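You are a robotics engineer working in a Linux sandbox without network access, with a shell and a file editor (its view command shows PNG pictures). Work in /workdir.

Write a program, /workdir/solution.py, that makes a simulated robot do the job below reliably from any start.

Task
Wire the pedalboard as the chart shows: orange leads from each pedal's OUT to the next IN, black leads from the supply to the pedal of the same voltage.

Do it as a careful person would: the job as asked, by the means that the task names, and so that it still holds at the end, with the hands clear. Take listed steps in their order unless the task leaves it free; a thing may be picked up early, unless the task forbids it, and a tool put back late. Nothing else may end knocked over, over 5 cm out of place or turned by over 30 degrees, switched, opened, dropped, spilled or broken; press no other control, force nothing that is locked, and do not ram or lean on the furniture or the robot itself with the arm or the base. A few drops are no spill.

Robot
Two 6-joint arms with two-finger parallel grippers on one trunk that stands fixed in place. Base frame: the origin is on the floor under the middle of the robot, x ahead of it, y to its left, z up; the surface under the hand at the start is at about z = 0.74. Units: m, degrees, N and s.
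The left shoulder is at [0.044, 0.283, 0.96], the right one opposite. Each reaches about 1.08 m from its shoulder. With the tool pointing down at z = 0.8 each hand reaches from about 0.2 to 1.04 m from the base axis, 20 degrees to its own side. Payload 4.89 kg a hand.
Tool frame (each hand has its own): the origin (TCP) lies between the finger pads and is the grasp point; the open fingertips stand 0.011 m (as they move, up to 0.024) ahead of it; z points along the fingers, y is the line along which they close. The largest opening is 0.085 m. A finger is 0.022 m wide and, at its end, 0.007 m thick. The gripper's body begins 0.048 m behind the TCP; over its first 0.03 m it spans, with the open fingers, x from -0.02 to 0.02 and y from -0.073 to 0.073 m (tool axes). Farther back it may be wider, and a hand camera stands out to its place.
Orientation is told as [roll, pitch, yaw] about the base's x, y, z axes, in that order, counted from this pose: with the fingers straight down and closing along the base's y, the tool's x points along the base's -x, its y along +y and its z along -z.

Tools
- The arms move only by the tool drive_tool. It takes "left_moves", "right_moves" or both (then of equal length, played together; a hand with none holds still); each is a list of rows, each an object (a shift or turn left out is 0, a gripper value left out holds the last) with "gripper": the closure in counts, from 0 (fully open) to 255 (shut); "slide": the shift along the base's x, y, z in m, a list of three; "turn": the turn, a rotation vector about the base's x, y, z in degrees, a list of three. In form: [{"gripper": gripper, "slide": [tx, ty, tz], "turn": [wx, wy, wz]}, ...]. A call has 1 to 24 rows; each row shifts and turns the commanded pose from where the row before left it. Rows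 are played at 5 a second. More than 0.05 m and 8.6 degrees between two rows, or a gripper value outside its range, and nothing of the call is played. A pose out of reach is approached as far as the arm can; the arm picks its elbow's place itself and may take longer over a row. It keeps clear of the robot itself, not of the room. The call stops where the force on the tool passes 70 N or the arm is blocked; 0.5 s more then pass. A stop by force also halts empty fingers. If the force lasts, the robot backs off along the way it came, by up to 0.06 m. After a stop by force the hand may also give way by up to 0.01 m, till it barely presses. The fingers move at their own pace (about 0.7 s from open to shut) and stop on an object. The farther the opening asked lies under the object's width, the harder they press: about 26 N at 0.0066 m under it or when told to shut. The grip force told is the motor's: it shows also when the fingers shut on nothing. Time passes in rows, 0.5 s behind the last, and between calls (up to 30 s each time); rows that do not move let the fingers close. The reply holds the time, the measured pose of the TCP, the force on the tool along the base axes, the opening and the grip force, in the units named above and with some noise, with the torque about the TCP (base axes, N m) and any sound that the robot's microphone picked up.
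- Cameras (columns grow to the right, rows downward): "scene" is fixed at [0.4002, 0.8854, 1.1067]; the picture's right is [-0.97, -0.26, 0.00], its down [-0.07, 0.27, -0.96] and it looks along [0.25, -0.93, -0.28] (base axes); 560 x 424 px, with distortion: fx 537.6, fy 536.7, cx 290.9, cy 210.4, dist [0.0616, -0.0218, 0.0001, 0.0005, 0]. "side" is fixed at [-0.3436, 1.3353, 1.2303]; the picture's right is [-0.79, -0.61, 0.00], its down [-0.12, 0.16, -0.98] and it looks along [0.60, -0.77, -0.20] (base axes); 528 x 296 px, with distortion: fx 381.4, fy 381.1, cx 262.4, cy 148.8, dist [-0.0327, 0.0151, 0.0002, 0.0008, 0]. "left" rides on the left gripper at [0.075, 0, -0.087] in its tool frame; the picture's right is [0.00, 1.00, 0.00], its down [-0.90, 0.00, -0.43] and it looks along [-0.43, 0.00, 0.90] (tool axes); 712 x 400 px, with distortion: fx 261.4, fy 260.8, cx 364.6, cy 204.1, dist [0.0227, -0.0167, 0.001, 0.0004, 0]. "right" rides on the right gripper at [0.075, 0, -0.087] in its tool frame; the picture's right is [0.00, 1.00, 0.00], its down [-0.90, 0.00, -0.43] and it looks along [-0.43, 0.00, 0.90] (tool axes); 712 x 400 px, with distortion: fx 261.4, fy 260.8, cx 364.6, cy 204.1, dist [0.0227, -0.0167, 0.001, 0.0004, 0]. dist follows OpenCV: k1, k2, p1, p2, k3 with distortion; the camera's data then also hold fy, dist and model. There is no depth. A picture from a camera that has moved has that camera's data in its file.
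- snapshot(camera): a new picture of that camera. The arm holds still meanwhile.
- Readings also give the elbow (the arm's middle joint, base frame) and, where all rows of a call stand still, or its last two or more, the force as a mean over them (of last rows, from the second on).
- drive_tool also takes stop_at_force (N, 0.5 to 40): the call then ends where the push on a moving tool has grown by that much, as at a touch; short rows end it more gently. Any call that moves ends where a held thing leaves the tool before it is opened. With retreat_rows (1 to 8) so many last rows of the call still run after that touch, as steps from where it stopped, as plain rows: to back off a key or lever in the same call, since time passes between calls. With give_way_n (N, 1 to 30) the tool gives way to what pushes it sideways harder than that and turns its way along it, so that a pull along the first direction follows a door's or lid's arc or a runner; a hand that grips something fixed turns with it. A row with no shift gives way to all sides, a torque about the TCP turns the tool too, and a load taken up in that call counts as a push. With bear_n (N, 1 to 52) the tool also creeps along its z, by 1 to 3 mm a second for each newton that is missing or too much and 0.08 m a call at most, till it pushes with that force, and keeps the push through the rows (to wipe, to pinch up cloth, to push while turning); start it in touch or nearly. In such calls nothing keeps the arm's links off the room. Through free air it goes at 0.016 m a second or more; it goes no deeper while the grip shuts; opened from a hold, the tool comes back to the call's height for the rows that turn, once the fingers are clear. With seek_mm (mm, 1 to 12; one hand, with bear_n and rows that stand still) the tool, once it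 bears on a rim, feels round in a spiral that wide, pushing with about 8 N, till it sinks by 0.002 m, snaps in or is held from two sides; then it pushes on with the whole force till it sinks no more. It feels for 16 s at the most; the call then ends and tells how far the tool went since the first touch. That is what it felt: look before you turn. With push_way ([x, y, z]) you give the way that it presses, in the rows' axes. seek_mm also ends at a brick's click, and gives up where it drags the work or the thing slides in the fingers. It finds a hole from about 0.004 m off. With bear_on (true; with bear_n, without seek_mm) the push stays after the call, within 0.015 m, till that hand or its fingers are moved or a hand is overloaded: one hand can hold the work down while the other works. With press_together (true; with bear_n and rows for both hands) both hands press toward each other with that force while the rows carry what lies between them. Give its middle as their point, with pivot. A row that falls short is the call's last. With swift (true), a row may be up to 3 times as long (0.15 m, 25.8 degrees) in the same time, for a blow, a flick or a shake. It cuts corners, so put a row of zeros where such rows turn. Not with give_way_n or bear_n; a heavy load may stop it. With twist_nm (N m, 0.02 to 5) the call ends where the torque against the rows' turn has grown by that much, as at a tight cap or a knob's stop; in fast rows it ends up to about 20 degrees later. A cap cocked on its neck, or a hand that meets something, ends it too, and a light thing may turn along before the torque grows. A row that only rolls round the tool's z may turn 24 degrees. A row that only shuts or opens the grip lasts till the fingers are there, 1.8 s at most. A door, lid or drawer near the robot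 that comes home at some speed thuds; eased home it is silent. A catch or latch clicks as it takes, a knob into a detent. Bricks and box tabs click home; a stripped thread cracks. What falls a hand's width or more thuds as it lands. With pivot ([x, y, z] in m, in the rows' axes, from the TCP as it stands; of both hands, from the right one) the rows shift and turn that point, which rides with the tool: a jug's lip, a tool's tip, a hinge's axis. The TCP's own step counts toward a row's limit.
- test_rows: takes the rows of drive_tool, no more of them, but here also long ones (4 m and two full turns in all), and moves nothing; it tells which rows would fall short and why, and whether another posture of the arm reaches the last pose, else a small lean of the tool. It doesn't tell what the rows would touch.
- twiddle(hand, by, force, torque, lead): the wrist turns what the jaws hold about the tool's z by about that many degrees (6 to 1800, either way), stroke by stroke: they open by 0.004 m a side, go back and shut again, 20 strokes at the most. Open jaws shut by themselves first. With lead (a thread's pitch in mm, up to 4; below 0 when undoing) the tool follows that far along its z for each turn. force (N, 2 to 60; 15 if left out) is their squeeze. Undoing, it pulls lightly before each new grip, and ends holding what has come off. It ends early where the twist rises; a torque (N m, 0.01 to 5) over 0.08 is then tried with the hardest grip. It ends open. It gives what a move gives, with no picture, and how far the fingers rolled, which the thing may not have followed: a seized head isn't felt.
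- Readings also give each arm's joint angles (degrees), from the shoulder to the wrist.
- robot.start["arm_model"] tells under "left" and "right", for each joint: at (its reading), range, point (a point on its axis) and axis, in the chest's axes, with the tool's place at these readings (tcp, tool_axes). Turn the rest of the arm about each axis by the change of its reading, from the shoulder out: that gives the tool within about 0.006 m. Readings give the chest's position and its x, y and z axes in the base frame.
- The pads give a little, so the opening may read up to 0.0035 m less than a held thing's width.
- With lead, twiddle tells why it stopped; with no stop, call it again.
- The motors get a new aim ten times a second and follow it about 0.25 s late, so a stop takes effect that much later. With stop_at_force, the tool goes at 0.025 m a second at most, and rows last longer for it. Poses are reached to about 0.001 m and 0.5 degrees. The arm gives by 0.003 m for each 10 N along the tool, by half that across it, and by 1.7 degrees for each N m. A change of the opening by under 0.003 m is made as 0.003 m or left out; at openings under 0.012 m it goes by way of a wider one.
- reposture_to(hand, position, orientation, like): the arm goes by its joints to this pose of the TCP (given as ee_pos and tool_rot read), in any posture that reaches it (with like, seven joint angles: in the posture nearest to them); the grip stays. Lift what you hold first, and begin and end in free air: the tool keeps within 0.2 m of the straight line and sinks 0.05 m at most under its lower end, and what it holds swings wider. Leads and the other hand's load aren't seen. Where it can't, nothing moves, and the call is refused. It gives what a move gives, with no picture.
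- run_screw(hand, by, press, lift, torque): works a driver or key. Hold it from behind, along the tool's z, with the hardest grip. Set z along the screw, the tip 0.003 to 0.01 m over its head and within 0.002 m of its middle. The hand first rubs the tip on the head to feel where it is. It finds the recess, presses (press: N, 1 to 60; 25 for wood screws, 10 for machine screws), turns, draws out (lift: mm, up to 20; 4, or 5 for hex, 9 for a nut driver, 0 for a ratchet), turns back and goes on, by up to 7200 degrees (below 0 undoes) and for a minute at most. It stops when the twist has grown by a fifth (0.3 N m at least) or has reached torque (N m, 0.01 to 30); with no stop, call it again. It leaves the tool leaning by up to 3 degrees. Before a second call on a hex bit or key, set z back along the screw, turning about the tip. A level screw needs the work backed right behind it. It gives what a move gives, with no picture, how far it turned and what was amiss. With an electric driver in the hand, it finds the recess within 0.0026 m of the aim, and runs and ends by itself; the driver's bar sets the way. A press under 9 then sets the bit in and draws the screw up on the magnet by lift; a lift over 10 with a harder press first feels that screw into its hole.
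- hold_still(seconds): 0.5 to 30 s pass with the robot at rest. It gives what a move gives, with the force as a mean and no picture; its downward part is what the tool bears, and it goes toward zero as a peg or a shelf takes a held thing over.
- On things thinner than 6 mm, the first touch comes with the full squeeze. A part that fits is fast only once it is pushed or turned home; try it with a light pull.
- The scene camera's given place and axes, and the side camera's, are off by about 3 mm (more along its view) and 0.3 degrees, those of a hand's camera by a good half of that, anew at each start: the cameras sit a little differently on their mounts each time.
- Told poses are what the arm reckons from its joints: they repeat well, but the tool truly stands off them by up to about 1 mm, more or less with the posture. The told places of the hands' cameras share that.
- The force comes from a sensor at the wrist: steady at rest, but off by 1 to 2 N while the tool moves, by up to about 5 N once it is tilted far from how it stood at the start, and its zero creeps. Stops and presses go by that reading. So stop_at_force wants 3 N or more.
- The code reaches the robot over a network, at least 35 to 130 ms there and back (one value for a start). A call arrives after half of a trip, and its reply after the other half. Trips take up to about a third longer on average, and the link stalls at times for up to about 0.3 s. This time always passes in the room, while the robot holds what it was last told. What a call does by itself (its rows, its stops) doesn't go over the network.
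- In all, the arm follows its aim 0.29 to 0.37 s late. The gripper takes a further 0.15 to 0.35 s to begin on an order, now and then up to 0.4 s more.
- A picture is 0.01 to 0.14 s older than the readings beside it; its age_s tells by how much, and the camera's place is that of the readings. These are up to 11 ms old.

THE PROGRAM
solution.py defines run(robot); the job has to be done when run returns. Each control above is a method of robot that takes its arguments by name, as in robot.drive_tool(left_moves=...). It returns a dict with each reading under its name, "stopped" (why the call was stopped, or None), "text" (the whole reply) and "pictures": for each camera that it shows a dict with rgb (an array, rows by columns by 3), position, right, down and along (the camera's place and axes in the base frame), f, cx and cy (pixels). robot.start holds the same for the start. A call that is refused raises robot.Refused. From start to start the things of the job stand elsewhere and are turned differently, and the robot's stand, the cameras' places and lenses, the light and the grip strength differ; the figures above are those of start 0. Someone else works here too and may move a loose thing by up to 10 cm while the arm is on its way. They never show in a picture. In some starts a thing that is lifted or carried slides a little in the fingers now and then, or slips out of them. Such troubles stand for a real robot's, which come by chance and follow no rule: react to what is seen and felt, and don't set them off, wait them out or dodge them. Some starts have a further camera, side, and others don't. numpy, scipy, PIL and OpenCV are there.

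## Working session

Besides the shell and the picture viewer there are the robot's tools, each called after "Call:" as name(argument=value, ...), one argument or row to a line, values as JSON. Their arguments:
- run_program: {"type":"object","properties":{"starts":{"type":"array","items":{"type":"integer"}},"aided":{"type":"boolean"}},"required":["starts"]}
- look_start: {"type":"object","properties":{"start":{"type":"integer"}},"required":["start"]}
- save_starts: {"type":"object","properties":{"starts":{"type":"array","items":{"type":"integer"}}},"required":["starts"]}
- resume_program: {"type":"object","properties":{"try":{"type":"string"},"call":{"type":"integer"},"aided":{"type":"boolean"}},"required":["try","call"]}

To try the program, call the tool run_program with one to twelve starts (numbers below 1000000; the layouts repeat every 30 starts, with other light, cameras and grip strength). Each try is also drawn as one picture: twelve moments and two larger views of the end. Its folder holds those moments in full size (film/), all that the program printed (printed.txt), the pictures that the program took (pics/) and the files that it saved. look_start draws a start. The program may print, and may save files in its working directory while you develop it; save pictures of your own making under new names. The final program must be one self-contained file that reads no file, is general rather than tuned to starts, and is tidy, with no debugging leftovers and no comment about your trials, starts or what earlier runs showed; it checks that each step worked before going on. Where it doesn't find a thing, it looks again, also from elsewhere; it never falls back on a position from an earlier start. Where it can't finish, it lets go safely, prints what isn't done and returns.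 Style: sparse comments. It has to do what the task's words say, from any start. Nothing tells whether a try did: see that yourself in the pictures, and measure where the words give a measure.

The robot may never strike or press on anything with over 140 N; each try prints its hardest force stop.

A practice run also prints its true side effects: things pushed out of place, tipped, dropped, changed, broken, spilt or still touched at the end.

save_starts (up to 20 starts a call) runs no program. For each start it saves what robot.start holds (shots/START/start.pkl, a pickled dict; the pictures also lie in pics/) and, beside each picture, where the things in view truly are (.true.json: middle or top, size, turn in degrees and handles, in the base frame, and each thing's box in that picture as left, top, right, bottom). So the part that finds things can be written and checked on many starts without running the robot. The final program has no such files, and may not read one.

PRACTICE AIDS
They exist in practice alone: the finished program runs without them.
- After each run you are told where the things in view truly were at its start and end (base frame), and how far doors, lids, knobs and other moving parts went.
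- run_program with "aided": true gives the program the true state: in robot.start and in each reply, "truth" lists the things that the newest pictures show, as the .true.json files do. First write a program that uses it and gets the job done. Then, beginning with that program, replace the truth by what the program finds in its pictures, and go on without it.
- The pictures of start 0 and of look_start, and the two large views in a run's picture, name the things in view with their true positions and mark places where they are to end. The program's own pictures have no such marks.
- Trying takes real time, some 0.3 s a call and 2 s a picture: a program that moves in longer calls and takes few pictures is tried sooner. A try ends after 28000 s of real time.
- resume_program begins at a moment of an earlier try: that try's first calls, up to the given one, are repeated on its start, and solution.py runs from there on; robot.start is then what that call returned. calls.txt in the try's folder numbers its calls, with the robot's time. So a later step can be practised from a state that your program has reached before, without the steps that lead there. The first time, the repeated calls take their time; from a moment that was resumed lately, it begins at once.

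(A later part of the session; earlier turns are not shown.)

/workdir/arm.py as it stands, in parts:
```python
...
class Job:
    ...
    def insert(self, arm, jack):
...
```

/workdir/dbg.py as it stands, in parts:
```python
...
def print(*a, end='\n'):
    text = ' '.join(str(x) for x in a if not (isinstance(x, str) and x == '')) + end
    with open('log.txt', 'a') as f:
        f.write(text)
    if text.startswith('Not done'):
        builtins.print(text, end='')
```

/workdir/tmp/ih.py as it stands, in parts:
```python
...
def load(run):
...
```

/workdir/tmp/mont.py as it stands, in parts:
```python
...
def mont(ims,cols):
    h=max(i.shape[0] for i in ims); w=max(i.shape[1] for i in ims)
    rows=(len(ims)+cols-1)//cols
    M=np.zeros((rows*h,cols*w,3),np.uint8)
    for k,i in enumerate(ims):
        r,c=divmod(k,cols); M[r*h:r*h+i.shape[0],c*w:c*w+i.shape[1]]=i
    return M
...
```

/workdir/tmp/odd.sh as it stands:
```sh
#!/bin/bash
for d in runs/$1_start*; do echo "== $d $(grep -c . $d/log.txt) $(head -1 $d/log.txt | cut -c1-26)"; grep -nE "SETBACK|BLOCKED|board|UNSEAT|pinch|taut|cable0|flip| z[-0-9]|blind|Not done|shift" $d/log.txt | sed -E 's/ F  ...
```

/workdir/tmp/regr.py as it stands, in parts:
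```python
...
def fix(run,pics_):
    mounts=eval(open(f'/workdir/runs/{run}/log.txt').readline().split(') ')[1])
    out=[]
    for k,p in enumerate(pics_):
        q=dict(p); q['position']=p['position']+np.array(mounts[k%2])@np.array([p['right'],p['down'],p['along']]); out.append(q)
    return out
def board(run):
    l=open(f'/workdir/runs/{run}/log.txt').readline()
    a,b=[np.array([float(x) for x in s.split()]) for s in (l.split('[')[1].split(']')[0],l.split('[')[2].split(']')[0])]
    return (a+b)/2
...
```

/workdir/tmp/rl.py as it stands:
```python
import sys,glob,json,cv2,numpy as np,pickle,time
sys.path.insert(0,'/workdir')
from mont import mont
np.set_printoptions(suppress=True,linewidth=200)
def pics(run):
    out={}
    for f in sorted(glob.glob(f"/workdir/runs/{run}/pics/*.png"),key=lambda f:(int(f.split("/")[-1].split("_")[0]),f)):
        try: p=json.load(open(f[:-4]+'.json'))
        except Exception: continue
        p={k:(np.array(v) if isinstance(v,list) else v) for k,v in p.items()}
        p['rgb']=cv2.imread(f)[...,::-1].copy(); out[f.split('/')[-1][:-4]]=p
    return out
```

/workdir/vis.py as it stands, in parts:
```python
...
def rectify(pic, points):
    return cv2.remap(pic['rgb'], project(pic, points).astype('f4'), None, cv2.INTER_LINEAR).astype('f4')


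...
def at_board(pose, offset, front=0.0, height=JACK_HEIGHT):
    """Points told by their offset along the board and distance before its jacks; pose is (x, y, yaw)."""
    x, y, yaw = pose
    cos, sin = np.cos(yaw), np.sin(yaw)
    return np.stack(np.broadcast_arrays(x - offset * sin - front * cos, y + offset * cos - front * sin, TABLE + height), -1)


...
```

Call:
run_program(
  starts=[82,88,121,87,72,71,74,76,78,80,83,86],
)

```text
start 82: the program ran to its end; ended at 1216 s after 571 calls; force stops 0; side effects: none; picture: runs/035_start82/film.png
truly, at the start (base frame, m): patch lead middle [0.677, 0.111, 0.743]; patch plug middle [0.603, 0.203, 0.747], turned 168.0 degrees; patch plug middle [0.639, 0.223, 0.747], turned 43.0 degrees; patch lead middle [0.606, -0.201, 0.743]; patch plug middle [0.595, -0.081, 0.747], turned -8.0 degrees; patch plug middle [0.636, -0.091, 0.747], turned 35.0 degrees; patch lead middle [0.623, -0.412, 0.744]; patch plug middle [0.602, -0.295, 0.747], turned 178.0 degrees; patch plug middle [0.646, -0.295, 0.747], turned 178.0 degrees; power lead middle [0.541, 0.228, 0.743]; power plug middle [0.54, 0.337, 0.746], turned 14.0 degrees; power plug middle [0.581, 0.329, 0.746], turned -5.0 degrees; power lead middle [0.522, -0.055, 0.743]; power plug middle [0.558, 0.048, 0.746], turned -4.0 degrees; power plug middle [0.594, 0.027, 0.746], turned -24.0 degrees; power lead middle [0.566, -0.355, 0.743]
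truly, at the end (base frame, m): patch lead middle [0.585, 0.052, 0.764]; patch plug middle [0.688, 0.102, 0.776], turned -89.0 degrees; patch plug middle [0.689, 0.058, 0.776], turned 91.0 degrees; patch lead middle [0.59, -0.106, 0.762]; patch plug middle [0.69, -0.004, 0.776], turned -86.0 degrees; patch plug middle [0.693, -0.154, 0.776], turned 88.0 degrees; patch lead middle [0.592, -0.22, 0.762]; patch plug middle [0.695, -0.216, 0.776], turned -88.0 degrees; patch plug middle [0.696, -0.285, 0.776], turned -86.0 degrees; power lead middle [0.587, 0.038, 0.762]; power plug middle [0.684, -0.048, 0.776], turned -82.0 degrees; power plug middle [0.68, 0.133, 0.776], turned 90.0 degrees; power lead middle [0.583, -0.047, 0.76]; power plug middle [0.682, 0.027, 0.776], turned -91.0 degrees; power plug middle [0.685, -0.11, 0.776], turned 89.0 degrees; power lead middle [0.585, -0.154, 0.765]

start 88: the program ran to its end; ended at 1082 s after 517 calls; force stops 0; side effects: none; picture: runs/035_start88/film.png
truly, at the start (base frame, m): patch lead middle [0.768, 0.297, 0.743]; patch plug middle [0.742, 0.409, 0.747], turned 16.0 degrees; patch plug middle [0.784, 0.417, 0.747], turned 28.0 degrees; patch lead middle [0.724, -0.017, 0.743]; patch plug middle [0.709, 0.101, 0.747], turned 5.0 degrees; patch plug middle [0.751, 0.099, 0.747], turned 141.0 degrees; patch lead middle [0.755, -0.324, 0.743]; patch plug middle [0.717, -0.211, 0.747], turned 16.0 degrees; patch plug middle [0.759, -0.205, 0.747], turned 154.0 degrees; power lead middle [0.597, 0.234, 0.742]; power plug middle [0.51, 0.302, 0.746], turned -171.0 degrees; power plug middle [0.545, 0.326, 0.746], turned 37.0 degrees; power lead middle [0.637, 0.047, 0.743]; power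 plug middle [0.625, 0.155, 0.746], turned 10.0 degrees; power plug middle [0.667, 0.151, 0.746], turned 44.0 degrees; power lead middle [0.644, -0.206, 0.743]
truly, at the end (base frame, m): patch lead middle [0.676, 0.207, 0.758]; patch plug middle [0.789, 0.218, 0.776], turned -87.0 degrees; patch plug middle [0.789, 0.174, 0.776], turned 24.0 degrees; patch lead middle [0.683, 0.035, 0.759]; patch plug middle [0.791, 0.112, 0.776], turned -83.0 degrees; patch plug middle [0.795, -0.038, 0.776], turned 89.0 degrees; patch lead middle [0.682, -0.138, 0.76]; patch plug middle [0.796, -0.1, 0.776], turned -88.0 degrees; patch plug middle [0.797, -0.169, 0.776], turned -83.0 degrees; power lead middle [0.728, 0.161, 0.771]; power plug middle [0.781, 0.249, 0.776], turned -90.0 degrees; power plug middle [0.785, 0.068, 0.776], turned -91.0 degrees; power lead middle [0.684, 0.069, 0.76]; power plug middle [0.783, 0.143, 0.776], turned -88.0 degrees; power plug middle [0.786, 0.006, 0.776], turned -88.0 degrees; power lead middle [0.684, -0.021, 0.759]

start 121: the program ran to its end; ended at 1182 s after 582 calls; force stops 0; side effects: none; picture: runs/035_start121/film.png
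truly, at the start (base frame, m): patch lead middle [0.685, 0.163, 0.744]; patch plug middle [0.682, 0.226, 0.747], turned 52.0 degrees; patch plug middle [0.715, 0.252, 0.747], turned 43.0 degrees; patch lead middle [0.566, -0.146, 0.743]; patch plug middle [0.554, -0.027, 0.747], turned 3.0 degrees; patch plug middle [0.596, -0.031, 0.747], turned 139.0 degrees; patch lead middle [0.572, -0.389, 0.743]; patch plug middle [0.554, -0.272, 0.747], turned 6.0 degrees; patch plug middle [0.596, -0.273, 0.747], turned 142.0 degrees; power lead middle [0.438, 0.113, 0.743]; power plug middle [0.39, 0.211, 0.746], turned 42.0 degrees; power plug middle [0.431, 0.222, 0.746], turned 21.0 degrees; power lead middle [0.531, -0.249, 0.743]; power plug middle [0.454, -0.172, 0.746], turned 51.0 degrees; power plug middle [0.488, -0.149, 0.746], turned 40.0 degrees; power lead middle [0.478, -0.42, 0.743]
truly, at the end (base frame, m): patch lead middle [0.58, 0.069, 0.759]; patch plug middle [0.639, 0.033, 0.776], turned 86.0 degrees; patch plug middle [0.638, -0.011, 0.776], turned -90.0 degrees; patch lead middle [0.524, -0.144, 0.758]; patch plug middle [0.636, -0.073, 0.776], turned -90.0 degrees; patch plug middle [0.632, -0.222, 0.776], turned 73.0 degrees; patch lead middle [0.524, -0.285, 0.758]; patch plug middle [0.63, -0.284, 0.776], turned 85.0 degrees; patch plug middle [0.628, -0.353, 0.776], turned 87.0 degrees; power lead middle [0.579, -0.033, 0.767]; power plug middle [0.633, 0.065, 0.776], turned 85.0 degrees; power plug middle [0.628, -0.116, 0.776], turned -91.0 degrees; power lead middle [0.526, -0.11, 0.76]; power plug middle [0.63, -0.041, 0.776], turned -89.0 degrees; power plug middle [0.626, -0.178, 0.776], turned 82.0 degrees; power lead middle [0.554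, -0.231, 0.765]

start 87: the program ran to its end; ended at 1086 s after 527 calls; force stops 0; side effects: none; picture: runs/035_start87/film.png
truly, at the start (base frame, m): patch lead middle [0.731, 0.283, 0.743]; patch plug middle [0.704, 0.388, 0.747], turned 28.0 degrees; patch plug middle [0.744, 0.403, 0.747], turned 32.0 degrees; patch lead middle [0.677, -0.03, 0.743]; patch plug middle [0.659, 0.087, 0.747], turned 7.0 degrees; patch plug middle [0.701, 0.086, 0.747], turned 129.0 degrees; patch lead middle [0.645, -0.241, 0.743]; patch plug middle [0.646, -0.122, 0.747], turned 1.0 degrees; patch plug middle [0.688, -0.13, 0.747], turned 165.0 degrees; power lead middle [0.498, 0.22, 0.743]; power plug middle [0.464, 0.324, 0.746], turned 33.0 degrees; power plug middle [0.506, 0.329, 0.746], turned 13.0 degrees; power lead middle [0.583, -0.058, 0.743]; power plug middle [0.55, 0.045, 0.746], turned 33.0 degrees; power plug middle [0.591, 0.05, 0.746], turned 13.0 degrees; power lead middle [0.452, -0.166, 0.743]
truly, at the end (base frame, m): patch lead middle [0.635, 0.181, 0.758]; patch plug middle [0.743, 0.173, 0.776], turned -89.0 degrees; patch plug middle [0.742, 0.129, 0.776], turned -90.0 degrees; patch lead middle [0.63, -0.005, 0.759]; patch plug middle [0.741, 0.067, 0.776], turned 87.0 degrees; patch plug middle [0.738, -0.083, 0.776], turned 87.0 degrees; patch lead middle [0.621, -0.178, 0.759]; patch plug middle [0.737, -0.145, 0.776], turned -89.0 degrees; patch plug middle [0.736, -0.214, 0.776], turned 87.0 degrees; power lead middle [0.638, 0.113, 0.762]; power plug middle [0.736, 0.204, 0.776], turned -92.0 degrees; power plug middle [0.733, 0.023, 0.776], turned -94.0 degrees; power lead middle [0.631, 0.029, 0.764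]; power plug middle [0.734, 0.098, 0.776], turned -92.0 degrees; power plug middle [0.732, -0.039, 0.776], turned -93.0 degrees; power lead middle [0.631, -0.059, 0.767]

start 72: the program ran to its end; ended at 1076 s after 529 calls; force stops 0; side effects: none; picture: runs/035_start72/film.png
truly, at the start (base frame, m): patch lead middle [0.634, 0.106, 0.744]; patch plug middle [0.606, 0.221, 0.747], turned -177.0 degrees; patch plug middle [0.648, 0.225, 0.747], turned -177.0 degrees; patch lead middle [0.609, -0.13, 0.743]; patch plug middle [0.597, -0.012, 0.747], turned 5.0 degrees; patch plug middle [0.639, -0.015, 0.747], turned 137.0 degrees; patch lead middle [0.612, -0.344, 0.743]; patch plug middle [0.598, -0.225, 0.747], turned 92.0 degrees; patch plug middle [0.64, -0.229, 0.747], turned 164.0 degrees; power lead middle [0.593, 0.152, 0.743]; power plug middle [0.521, 0.233, 0.746], turned 48.0 degrees; power plug middle [0.557, 0.254, 0.746], turned 63.0 degrees; power lead middle [0.504, -0.119, 0.743]; power plug middle [0.477, -0.013, 0.746], turned 30.0 degrees; power plug middle [0.519, -0.011, 0.746], turned 9.0 degrees; power lead middle [0.539, -0.364, 0.743]
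truly, at the end (base frame, m): patch lead middle [0.568, 0.045, 0.76]; patch plug middle [0.684, 0.077, 0.776], turned -91.0 degrees; patch plug middle [0.682, 0.033, 0.776], turned -86.0 degrees; patch lead middle [0.567, -0.1, 0.759]; patch plug middle [0.68, -0.029, 0.776], turned -91.0 degrees; patch plug middle [0.674, -0.178, 0.776], turned -88.0 degrees; patch lead middle [0.556, -0.269, 0.76]; patch plug middle [0.672, -0.24, 0.776], turned 86.0 degrees; patch plug middle [0.669, -0.309, 0.776], turned 87.0 degrees; power lead middle [0.581, 0.03, 0.767]; power plug middle [0.671, -0.072, 0.776], turned -96.0 degrees; power plug middle [0.677, 0.109, 0.776], turned -87.0 degrees; power lead middle [0.57, -0.065, 0.761]; power plug middle [0.674, 0.003, 0.776], turned -96.0 degrees; power plug middle [0.669, -0.134, 0.776], turned 104.0 degrees; power lead middle [0.564, -0.155, 0.76]

start 71: the program ran to its end; ended at 1087 s after 528 calls; force stops 0; side effects: none; picture: runs/035_start71/film.png
truly, at the start (base frame, m): patch lead middle [0.75, 0.282, 0.744]; patch plug middle [0.76, 0.384, 0.747], turned 17.0 degrees; patch plug middle [0.802, 0.388, 0.747], turned 7.0 degrees; patch lead middle [0.724, -0.015, 0.743]; patch plug middle [0.699, 0.101, 0.747], turned 12.0 degrees; patch plug middle [0.741, 0.102, 0.747], turned 142.0 degrees; patch lead middle [0.707, -0.255, 0.743]; patch plug middle [0.686, -0.138, 0.747], turned 8.0 degrees; patch plug middle [0.728, -0.138, 0.747], turned 144.0 degrees; power lead middle [0.696, 0.246, 0.742]; power plug middle [0.676, 0.353, 0.746], turned 12.0 degrees; power plug middle [0.718, 0.353, 0.746], turned 140.0 degrees; power lead middle [0.655, 0.05, 0.743]; power plug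 middle [0.593, 0.139, 0.746], turned 52.0 degrees; power plug middle [0.632, 0.156, 0.746], turned 28.0 degrees; power lead middle [0.589, -0.205, 0.743]
truly, at the end (base frame, m): patch lead middle [0.666, 0.218, 0.759]; patch plug middle [0.768, 0.207, 0.776], turned 88.0 degrees; patch plug middle [0.77, 0.163, 0.776], turned -85.0 degrees; patch lead middle [0.665, 0.022, 0.759]; patch plug middle [0.772, 0.101, 0.776], turned -32.0 degrees; patch plug middle [0.778, -0.049, 0.776], turned 91.0 degrees; patch lead middle [0.666, -0.149, 0.76]; patch plug middle [0.78, -0.111, 0.776], turned -85.0 degrees; patch plug middle [0.782, -0.18, 0.776], turned 91.0 degrees; power lead middle [0.692, 0.129, 0.772]; power plug middle [0.766, 0.056, 0.776], turned -97.0 degrees; power plug middle [0.76, 0.237, 0.776], turned -91.0 degrees; power lead middle [0.665, 0.053, 0.761]; power plug middle [0.764, 0.131, 0.776], turned -89.0 degrees; power plug middle [0.768, -0.006, 0.776], turned -98.0 degrees; power lead middle [0.666, -0.034, 0.759]

start 74: the program ran to its end; ended at 1146 s after 545 calls; force stops 0; side effects: none; picture: runs/035_start74/film.png
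truly, at the start (base frame, m): patch lead middle [0.685, 0.172, 0.743]; patch plug middle [0.692, 0.291, 0.747], turned -6.0 degrees; patch plug middle [0.733, 0.281, 0.747], turned 130.0 degrees; patch lead middle [0.706, -0.093, 0.75]; patch plug middle [0.698, -0.002, 0.747], turned 4.0 degrees; patch plug middle [0.741, -0.004, 0.747], turned 176.0 degrees; patch lead middle [0.707, -0.267, 0.744]; patch plug middle [0.687, -0.149, 0.747], turned 179.0 degrees; patch plug middle [0.727, -0.15, 0.747], turned 156.0 degrees; power lead middle [0.563, 0.309, 0.743]; power plug middle [0.606, 0.409, 0.746], turned -8.0 degrees; power plug middle [0.64, 0.385, 0.746], turned -28.0 degrees; power lead middle [0.607, 0.005, 0.743]; power plug middle [0.585, 0.112, 0.746], turned 17.0 degrees; power plug middle [0.627, 0.112, 0.746], turned 6.0 degrees; power lead middle [0.638, -0.221, 0.743]
truly, at the end (base frame, m): patch lead middle [0.664, 0.159, 0.76]; patch plug middle [0.78, 0.178, 0.776], turned -91.0 degrees; patch plug middle [0.778, 0.134, 0.776], turned 78.0 degrees; patch lead middle [0.683, 0.005, 0.767]; patch plug middle [0.776, 0.072, 0.776], turned 56.0 degrees; patch plug middle [0.77, -0.078, 0.776], turned 87.0 degrees; patch lead middle [0.652, -0.171, 0.76]; patch plug middle [0.768, -0.14, 0.776], turned -91.0 degrees; patch plug middle [0.766, -0.209, 0.776], turned 83.0 degrees; power lead middle [0.688, 0.102, 0.765]; power plug middle [0.767, 0.029, 0.776], turned -95.0 degrees; power plug middle [0.774, 0.21, 0.776], turned 119.0 degrees; power lead middle [0.682, 0.052, 0.777]; power plug middle [0.765, -0.033, 0.776], turned -96.0 degrees; power plug middle [0.77, 0.104, 0.776], turned 88.0 degrees; power lead middle [0.661, -0.054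, 0.758]

start 76: the program ran to its end; ended at 1213 s after 572 calls; force stops 0; side effects: none; picture: runs/035_start76/film.png
truly, at the start (base frame, m): patch lead middle [0.641, 0.208, 0.745]; patch plug middle [0.656, 0.312, 0.747], turned 24.0 degrees; patch plug middle [0.698, 0.312, 0.747], turned 8.0 degrees; patch lead middle [0.615, -0.176, 0.743]; patch plug middle [0.589, -0.06, 0.747], turned 11.0 degrees; patch plug middle [0.632, -0.058, 0.747], turned 144.0 degrees; patch lead middle [0.616, -0.389, 0.743]; patch plug middle [0.591, -0.273, 0.747], turned 11.0 degrees; patch plug middle [0.633, -0.272, 0.747], turned 47.0 degrees; power lead middle [0.602, 0.232, 0.743]; power plug middle [0.528, 0.312, 0.746], turned 50.0 degrees; power plug middle [0.563, 0.334, 0.746], turned 47.0 degrees; power lead middle [0.531, -0.069, 0.743]; power plug middle [0.555, 0.037, 0.746], turned -3.0 degrees; power plug middle [0.593, 0.02, 0.746], turned -8.0 degrees; power lead middle [0.55, -0.392, 0.743]
truly, at the end (base frame, m): patch lead middle [0.565, 0.158, 0.76]; patch plug middle [0.669, 0.151, 0.776], turned 90.0 degrees; patch plug middle [0.671, 0.107, 0.776], turned -81.0 degrees; patch lead middle [0.567, -0.035, 0.759]; patch plug middle [0.674, 0.045, 0.776], turned -86.0 degrees; patch plug middle [0.68, -0.105, 0.776], turned -84.0 degrees; patch lead middle [0.569, -0.205, 0.76]; patch plug middle [0.683, -0.167, 0.776], turned 90.0 degrees; patch plug middle [0.685, -0.236, 0.776], turned 92.0 degrees; power lead middle [0.594, 0.07, 0.773]; power plug middle [0.668, 0.001, 0.776], turned -95.0 degrees; power plug middle [0.66, 0.181, 0.776], turned 92.0 degrees; power lead middle [0.567, -0.001, 0.76]; power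 plug middle [0.665, 0.075, 0.776], turned -89.0 degrees; power plug middle [0.671, -0.061, 0.776], turned 94.0 degrees; power lead middle [0.587, -0.08, 0.757]

start 78: the program ran to its end; ended at 1063 s after 527 calls; force stops 0; side effects: none; picture: runs/035_start78/film.png
truly, at the start (base frame, m): patch lead middle [0.683, 0.092, 0.752]; patch plug middle [0.66, 0.154, 0.747], turned 176.0 degrees; patch plug middle [0.702, 0.156, 0.747], turned 4.0 degrees; patch lead middle [0.658, -0.155, 0.743]; patch plug middle [0.643, -0.037, 0.747], turned 75.0 degrees; patch plug middle [0.685, -0.039, 0.747], turned 134.0 degrees; patch lead middle [0.662, -0.388, 0.743]; patch plug middle [0.652, -0.269, 0.747], turned 3.0 degrees; patch plug middle [0.694, -0.273, 0.747], turned 138.0 degrees; power lead middle [0.508, 0.103, 0.743]; power plug middle [0.517, 0.212, 0.746], turned 10.0 degrees; power plug middle [0.558, 0.2, 0.746], turned -11.0 degrees; power lead middle [0.621, -0.049, 0.742]; power plug middle [0.633, 0.044, 0.746], turned 156.0 degrees; power plug middle [0.674, 0.048, 0.746], turned 135.0 degrees; power lead middle [0.444, -0.243, 0.743]
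truly, at the end (base frame, m): patch lead middle [0.675, 0.107, 0.78]; patch plug middle [0.734, 0.131, 0.776], turned -85.0 degrees; patch plug middle [0.734, 0.087, 0.776], turned 90.0 degrees; patch lead middle [0.625, -0.049, 0.758]; patch plug middle [0.734, 0.025, 0.776], turned 84.0 degrees; patch plug middle [0.735, -0.125, 0.776], turned 88.0 degrees; patch lead middle [0.62, -0.22, 0.76]; patch plug middle [0.734, -0.187, 0.776], turned 89.0 degrees; patch plug middle [0.735, -0.256, 0.776], turned 89.0 degrees; power lead middle [0.631, 0.07, 0.76]; power plug middle [0.726, 0.162, 0.776], turned -95.0 degrees; power plug middle [0.727, -0.018, 0.776], turned 152.0 degrees; power lead middle [0.63, -0.001, 0.76]; power plug middle [0.727, 0.056, 0.776], turned -87.0 degrees; power plug middle [0.727, -0.081, 0.776], turned 90.0 degrees; power lead middle [0.632, -0.104, 0.76]

start 80: the program ran to its end; ended at 1143 s after 550 calls; force stops 0; side effects: none; picture: runs/035_start80/film.png
truly, at the start (base frame, m): patch lead middle [0.707, 0.271, 0.743]; patch plug middle [0.668, 0.366, 0.747], turned 46.0 degrees; patch plug middle [0.702, 0.39, 0.747], turned 46.0 degrees; patch lead middle [0.671, -0.075, 0.743]; patch plug middle [0.641, 0.016, 0.747], turned 39.0 degrees; patch plug middle [0.681, 0.029, 0.747], turned 25.0 degrees; patch lead middle [0.646, -0.246, 0.743]; patch plug middle [0.643, -0.127, 0.747], turned 62.0 degrees; patch plug middle [0.685, -0.134, 0.747], turned 39.0 degrees; power lead middle [0.495, 0.235, 0.743]; power plug middle [0.489, 0.343, 0.746], turned 18.0 degrees; power plug middle [0.531, 0.337, 0.746], turned -2.0 degrees; power lead middle [0.618, 0.042, 0.742]; power plug middle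 [0.601, 0.14, 0.746], turned 166.0 degrees; power plug middle [0.641, 0.151, 0.746], turned 18.0 degrees; power lead middle [0.514, -0.174, 0.743]
truly, at the end (base frame, m): patch lead middle [0.621, 0.225, 0.759]; patch plug middle [0.723, 0.207, 0.776], turned 86.0 degrees; patch plug middle [0.722, 0.163, 0.776], turned -87.0 degrees; patch lead middle [0.625, 0.044, 0.755]; patch plug middle [0.721, 0.101, 0.776], turned -84.0 degrees; patch plug middle [0.719, -0.049, 0.776], turned 87.0 degrees; patch lead middle [0.602, -0.143, 0.76]; patch plug middle [0.718, -0.111, 0.776], turned 81.0 degrees; patch plug middle [0.716, -0.18, 0.776], turned 88.0 degrees; power lead middle [0.634, 0.134, 0.773]; power plug middle [0.713, 0.057, 0.776], turned -96.0 degrees; power plug middle [0.716, 0.238, 0.776], turned -84.0 degrees; power lead middle [0.613, 0.061, 0.758]; power plug middle [0.715, 0.132, 0.776], turned -94.0 degrees; power plug middle [0.712, -0.005, 0.776], turned -92.0 degrees; power lead middle [0.609, -0.027, 0.758]

start 83: the program ran to its end; ended at 1070 s after 538 calls; force stops 0; side effects: none; picture: runs/035_start83/film.png
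truly, at the start (base frame, m): patch lead middle [0.617, 0.171, 0.743]; patch plug middle [0.632, 0.278, 0.747], turned 4.0 degrees; patch plug middle [0.674, 0.276, 0.747], turned 16.0 degrees; patch lead middle [0.604, -0.156, 0.743]; patch plug middle [0.56, -0.046, 0.747], turned -175.0 degrees; patch plug middle [0.602, -0.037, 0.747], turned -170.0 degrees; patch lead middle [0.566, -0.369, 0.743]; patch plug middle [0.546, -0.252, 0.747], turned 8.0 degrees; patch plug middle [0.588, -0.252, 0.747], turned 143.0 degrees; power lead middle [0.458, 0.053, 0.743]; power plug middle [0.463, 0.162, 0.746], turned 13.0 degrees; power plug middle [0.504, 0.152, 0.746], turned -8.0 degrees; power lead middle [0.46, -0.207, 0.742]; power plug middle [0.447, -0.099, 0.746], turned 126.0 degrees; power plug middle [0.48, -0.124, 0.746], turned -33.0 degrees; power lead middle [0.428, -0.288, 0.743]
truly, at the end (base frame, m): patch lead middle [0.53, 0.108, 0.759]; patch plug middle [0.637, 0.101, 0.776], turned 67.0 degrees; patch plug middle [0.637, 0.057, 0.776], turned -88.0 degrees; patch lead middle [0.529, -0.085, 0.768]; patch plug middle [0.636, -0.005, 0.776], turned -90.0 degrees; patch plug middle [0.635, -0.155, 0.776], turned -90.0 degrees; patch lead middle [0.519, -0.249, 0.76]; patch plug middle [0.634, -0.217, 0.776], turned 88.0 degrees; patch plug middle [0.633, -0.286, 0.776], turned 89.0 degrees; power lead middle [0.533, 0.039, 0.765]; power plug middle [0.63, 0.132, 0.776], turned -92.0 degrees; power plug middle [0.628, -0.049, 0.776], turned -121.0 degrees; power lead middle [0.535, -0.072, 0.777]; power plug middle [0.629, 0.026, 0.776], turned 96.0 degrees; power plug middle [0.628, -0.111, 0.776], turned -92.0 degrees; power lead middle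 [0.534, -0.126, 0.771]

start 86: the program ran to its end; ended at 1091 s after 534 calls; force stops 0; side effects: none; picture: runs/035_start86/film.png
truly, at the start (base frame, m): patch lead middle [0.622, 0.163, 0.743]; patch plug middle [0.643, 0.28, 0.747], turned -12.0 degrees; patch plug middle [0.683, 0.265, 0.747], turned 124.0 degrees; patch lead middle [0.666, -0.018, 0.743]; patch plug middle [0.645, 0.099, 0.747], turned 8.0 degrees; patch plug middle [0.688, 0.099, 0.747], turned 144.0 degrees; patch lead middle [0.675, -0.285, 0.743]; patch plug middle [0.641, -0.171, 0.747], turned 17.0 degrees; patch plug middle [0.683, -0.166, 0.747], turned 150.0 degrees; power lead middle [0.625, 0.328, 0.743]; power plug middle [0.666, 0.429, 0.746], turned -9.0 degrees; power plug middle [0.701, 0.406, 0.746], turned -27.0 degrees; power lead middle [0.607, -0.097, 0.742]; power plug middle [0.557, -0.003, 0.746], turned 131.0 degrees; power plug middle [0.596, 0.012, 0.746], turned 24.0 degrees; power lead middle [0.535, -0.228, 0.743]
truly, at the end (base frame, m): patch lead middle [0.609, 0.197, 0.76]; patch plug middle [0.724, 0.218, 0.776], turned -90.0 degrees; patch plug middle [0.723, 0.174, 0.776], turned 72.0 degrees; patch lead middle [0.611, 0.039, 0.759]; patch plug middle [0.723, 0.112, 0.776], turned -90.0 degrees; patch plug middle [0.72, -0.037, 0.776], turned -85.0 degrees; patch lead middle [0.603, -0.131, 0.76]; patch plug middle [0.719, -0.1, 0.776], turned 81.0 degrees; patch plug middle [0.718, -0.168, 0.776], turned 88.0 degrees; power lead middle [0.646, 0.143, 0.769]; power plug middle [0.714, 0.069, 0.776], turned -92.0 degrees; power plug middle [0.718, 0.25, 0.776], turned 88.0 degrees; power lead middle [0.613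, 0.073, 0.76]; power plug middle [0.716, 0.144, 0.776], turned -92.0 degrees; power plug middle [0.714, 0.007, 0.776], turned -90.0 degrees; power lead middle [0.61, -0.016, 0.76]
```

```bash
cd /workdir; cp vis.py tmp/vis_v6.py; cp arm.py tmp/arm_v6.py; tmp/odd.sh 035 300; cat runs/035_*/printed.txt | head; python3 tmp/fin.py 035 4 0.52
```

```text
== runs/035_start121 22 [ 0.6389 -0.1488 -0.0319] 
8:spread crossed l@37,-4,129 c0.0 pinch [28. -1.] F1
10:first 0.137 [33. 11.] l@32,27,-78 c0.3 | -1.5,1.6,-5.4 [-0.8, -1.2] BLOCKED 2:2 2:4 2:8 3:9 F [-9. 4. 0.] at [ 0.6 -0.7] | -1.2,1.8,-6.0 [-0.4, -0.8] BLOCKED 2:1 2:4 3:4 5:2 8:3 11:4 15:8 18:7 18:16 18:23 F [-23. 3. 2.] at [ 1.2 -2.7] | -1.7,2.0,-7.4 [-0.4, -1.2] in 2:0 3:2 4:2 5:1 8:2 31:15 max 
== runs/035_start71 22 [0.7782 0.0236 0.0405] [0.
9:spread l@35,0,97 c0.0 pinch [26. 2.] F1
== runs/035_start72 22 [ 0.6811 -0.1037 -0.032 ] 
== runs/035_start74 23 [ 0.7779 -0.003  -0.0395] 
15:spread r@-21,7,78 c1.1 cable0.05 w3.2
== runs/035_start76 23 [ 0.6814 -0.0293  0.031 ] 
9:spread l@33,1,89 c0.0 pinch [26. 2.] F1
11:second 0.181 l@30,9,68 c0.0 | -1.0,0.8,-2.0 [-0.8, -2.0] BLOCKED 8:-2 8:6 11:5 13:9 15:12 16:16 18:22 F [-22. 1. 4.] at [ 0.7 -0.2] | -0.5,0.4,-1.4 [-0.4, -2.4] in 7:-0 27:10 max 11
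18:second -0.206 r@-26,21,-92 c0.0 | 0.5,0.2,0.6 [0.4, -0.0] in 14:-2 32:9 max 19 F [-4.5 -1.4 -1.5] at [-1.1 -0.6]board [ 1.1 -0.1 0.9] 1.0
== runs/035_start78 22 [ 0.7391 -0.0493  0.0058] 
== runs/035_start80 23 [ 0.7236  0.0256 -0.0209] 
9:spread l@33,6,126 c0.0 pinch [19. 1.] F1
16:spread r@-23,7,66 c1.2 cable0.06 w3.3
== runs/035_start82 24 [ 0.6974 -0.0794  0.0195] 
17:second -0.137 r@-13,9,24 c1.1 cable0.05 w3.2 -> [-14. 17.]
19:first -0.106 [-17. 33.] r@-20,19,57 c0.3 z9 w8.4 | -9.4,5.6,17.2 SETBACK the plug sits askew in the fingers -> [-7. 27.] taut
== runs/035_start83 22 [ 0.641  -0.0795 -0.012 ] 
3:park r@ c0.3 [-0.2 0.1 -0.5] 0.0 SETBACK the fingers could not close
9:spread l@35,1,89 c0.0 pinch [26. 2.] F0
== runs/035_start86 22 [ 0.7262  0.0387 -0.0213] 
== runs/035_start87 22 [ 0.7441 -0.0074 -0.0207] 
6:spread l@39,4,111 c0.0 pinch [23. 1.] F1
9:park l@18,21,62 c1.1 cable0.04 w2.4 -> [18. 35.]
17:second 0.000 SETBACK the free plug was not seen
21:park l@9,22,69 c1.4 cable0.14 w2.4 -> [ 1. 36.]
== runs/035_start88 21 [0.798  0.0385 0.0195] [0.
7:spread l@36,4,102 c0.0 pinch [19. 1.] F1
```

View /workdir/tmp/a.png

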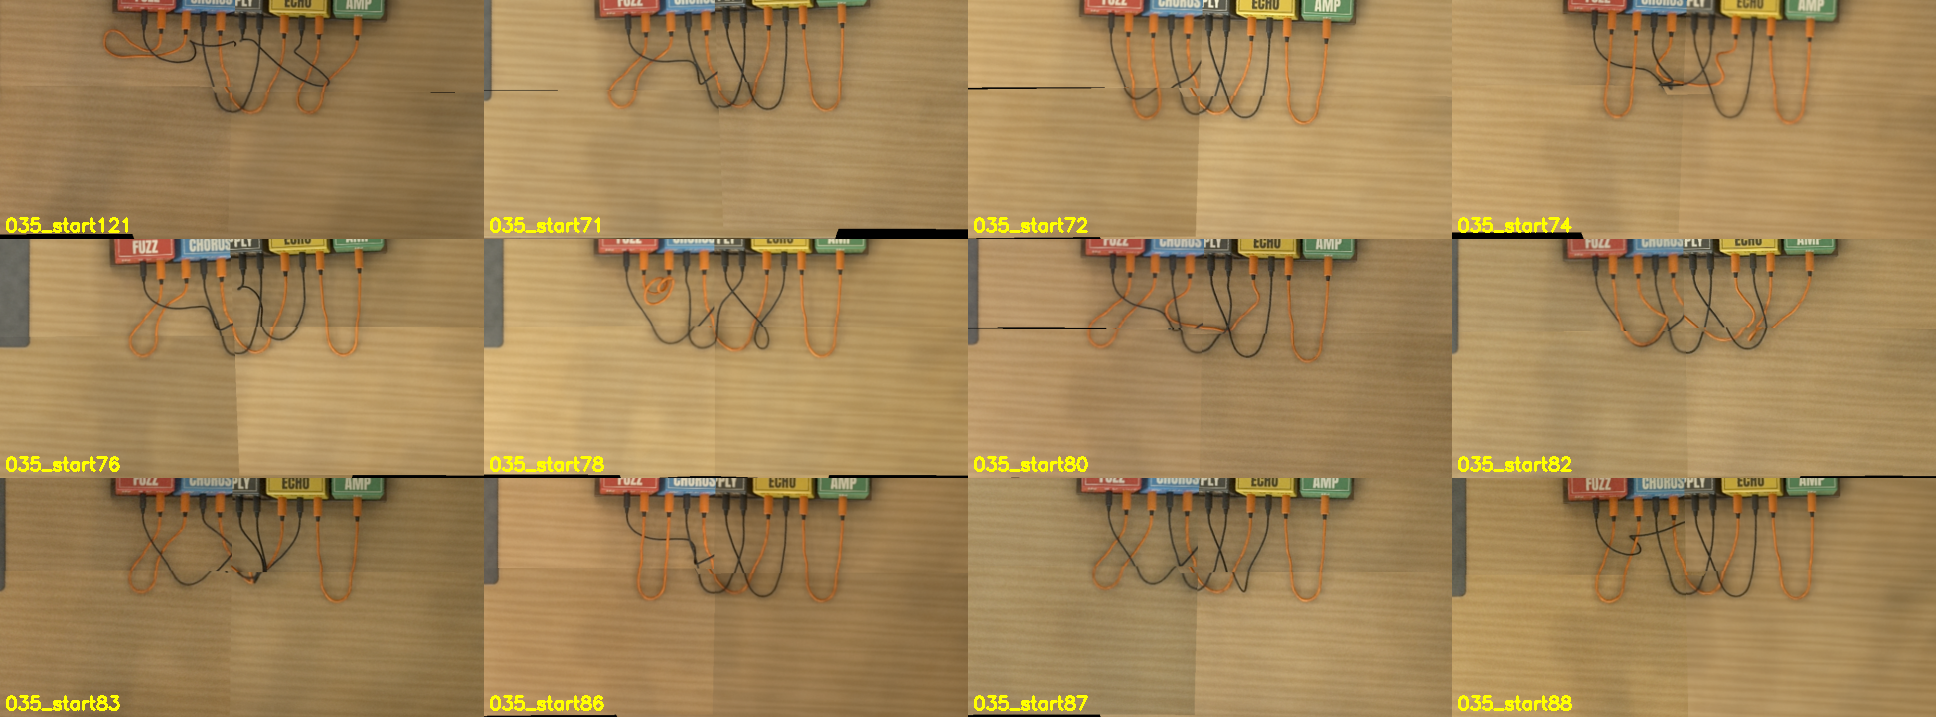

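```bash
cd /workdir; ls runs/035_start82/pics | head -30; ls shots | tr '\n' ' '; ls shots/0 shots/0/pics; python3 -c "
import json;d=json.load(open('/workdir/shots/0/pics/000_scene.true.json'));print(json.dumps(d)[:1500])"
```

```text
000_left.json
000_left.png
000_right.json
000_right.png
000_scene.json
000_scene.png
000_side.json
000_side.png
002_left.json
002_left.png
003_right.json
003_right.png
005_left.json
005_left.png
006_right.json
006_right.png
009_left.json
009_left.png
010_right.json
010_right.png
012_right.json
012_right.png
014_left.json
014_left.png
015_right.json
015_right.png
018_left.json
018_left.png
020_left.json
020_left.png
0 1 10 11 12 13 14 15 16 17 18 19 2 20 21 22 23 24 25 26 27 28 29 3 4 5 6 7 8 9 shots/0:
pics
start.pkl

shots/0/pics:
000_left.json
000_left.png
000_left.true.json
000_right.json
000_right.png
000_right.true.json
000_scene.json
000_scene.png
000_scene.true.json
000_side.json
000_side.png
000_side.true.json
{"time_s": 0.0, "things": [{"name": "patch lead", "centre": [0.714, 0.265, 0.743], "corners": [[0.681, 0.204, 0.742], [0.71, 0.194, 0.742], [0.756, 0.344, 0.747], [0.714, 0.346, 0.747]], "top_z": 0.747, "box": [134, 303, 230, 354]}, {"name": "patch plug", "centre": [0.716, 0.38, 0.747], "size": [0.014, 0.014, 0.072], "yaw": 1.0, "tilt": 90, "foot_top_z": [0.74, 0.754], "box": [127, 352, 164, 388]}, {"name": "patch plug", "centre": [0.758, 0.378, 0.747], "size": [0.014, 0.014, 0.072], "yaw": 4.0, "tilt": 90, "foot_top_z": [0.74, 0.754], "box": [96, 346, 135, 381]}, {"name": "patch lead", "centre": [0.679, -0.027, 0.748], "corners": [[0.663, -0.096, 0.745], [0.69, -0.098, 0.747], [0.699, 0.049, 0.747], [0.671, 0.056, 0.747]], "top_z": 0.751, "box": [251, 240, 294, 269]}, {"name": "patch plug", "centre": [0.665, 0.09, 0.747], "size":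 [0.014, 0.014, 0.072], "yaw": -170.0, "tilt": 90, "foot_top_z": [0.739, 0.755], "box": [256, 269, 268, 288]}, {"name": "patch plug", "centre": [0.712, 0.08, 0.748], "size": [0.014, 0.014, 0.072], "yaw": 173.0, "tilt": 92, "foot_top_z": [0.739, 0.757], "box": [222, 265, 252, 280]}, {"name": "patch lead", "centre": [0.666, -0.303, 0.743], "corners": [[0.645, -0.371, 0.742], [0.676, -0.373, 0.742], [0.693, -0.222, 0.747], [0.651, -0.219, 0.747]], "top_z": 0.747, "box": [293, 206, 330, 224]}, {"name": "patch plug", "centre": [0.654, -0.185, 0.747], "size": [0.014, 0.014, 0.072], "yaw": 3.0, "tilt": 90, "foot_top_z": [0.74, 0.754], "box": [299, 223, 312,
```

View /workdir/runs/035_start78/film.png

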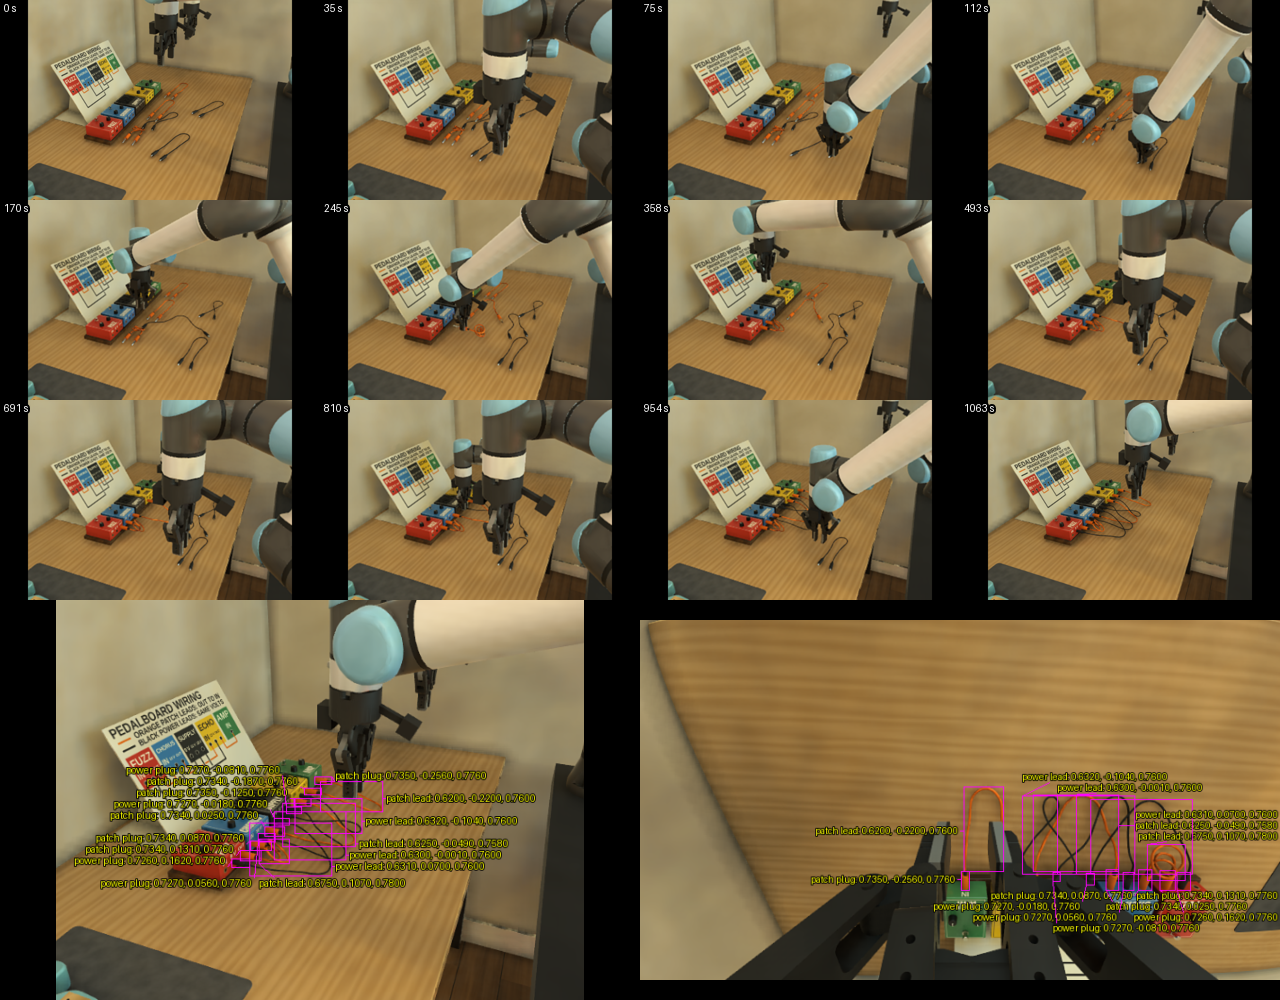

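```bash
cd /workdir; cat > tmp/labels.py <<'EOF'
import sys,os
sys.path.insert(0,'/workdir/tmp')
from regr import *
import json
best={}
for d in sorted(glob.glob('/workdir/runs/0[123]*_start*')):
    run=d.split('/')[-1]; n=int(run.split('start')[1])
    try:
        board(run); eval(open(d+'/log.txt').readline().split(') ')[1])
    except Exception: continue
    if os.path.exists(d+'/pics/000_left.json'): best[n%30]=run
print(sorted(set(range(30))-set(best)))
ims=[];charts=[]
for k in sorted(best):
    run=best[k]; pose=board(run); P={}
    for f in sorted(glob.glob(f'/workdir/runs/{run}/pics/0[0-3]*.png')):
        p=json.load(open(f[:-4]+'.json')); p={a:(np.array(v) if isinstance(v,list) else v) for a,v in p.items()}
        p['rgb']=cv2.imread(f)[...,::-1].copy(); P[f]=p
    face=[p for f,p in P.items() if ('left' in f or 'right' in f) and p['along'][0]>0.7 and p['position'][2]<0.95]
    off,h=np.meshgrid(np.arange(0.262,-0.25,-0.00055),np.arange(0.06,0.018,-0.00055))
    pts=at_board(pose,off,0,h); near=np.full(off.shape,9.); im=np.zeros(off.shape+(3,),'f4')
    for p in face:
        dist=np.linalg.norm(pts-p['position'],axis=-1); m=dist<near; im[m]=rectify(p,pts)[m]; near=np.minimum(near,dist)
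    im=(255*(np.clip(im,0,255)/255)**0.7).astype('u1')[...,::-1].copy()
    cv2.putText(im,str(k),(2,70),0,0.6,(0,255,255),2); ims.append(im)
cv2.imwrite('/workdir/tmp/a.png',mont(ims,2))
EOF
python3 tmp/labels.py
```

```text
[]
```

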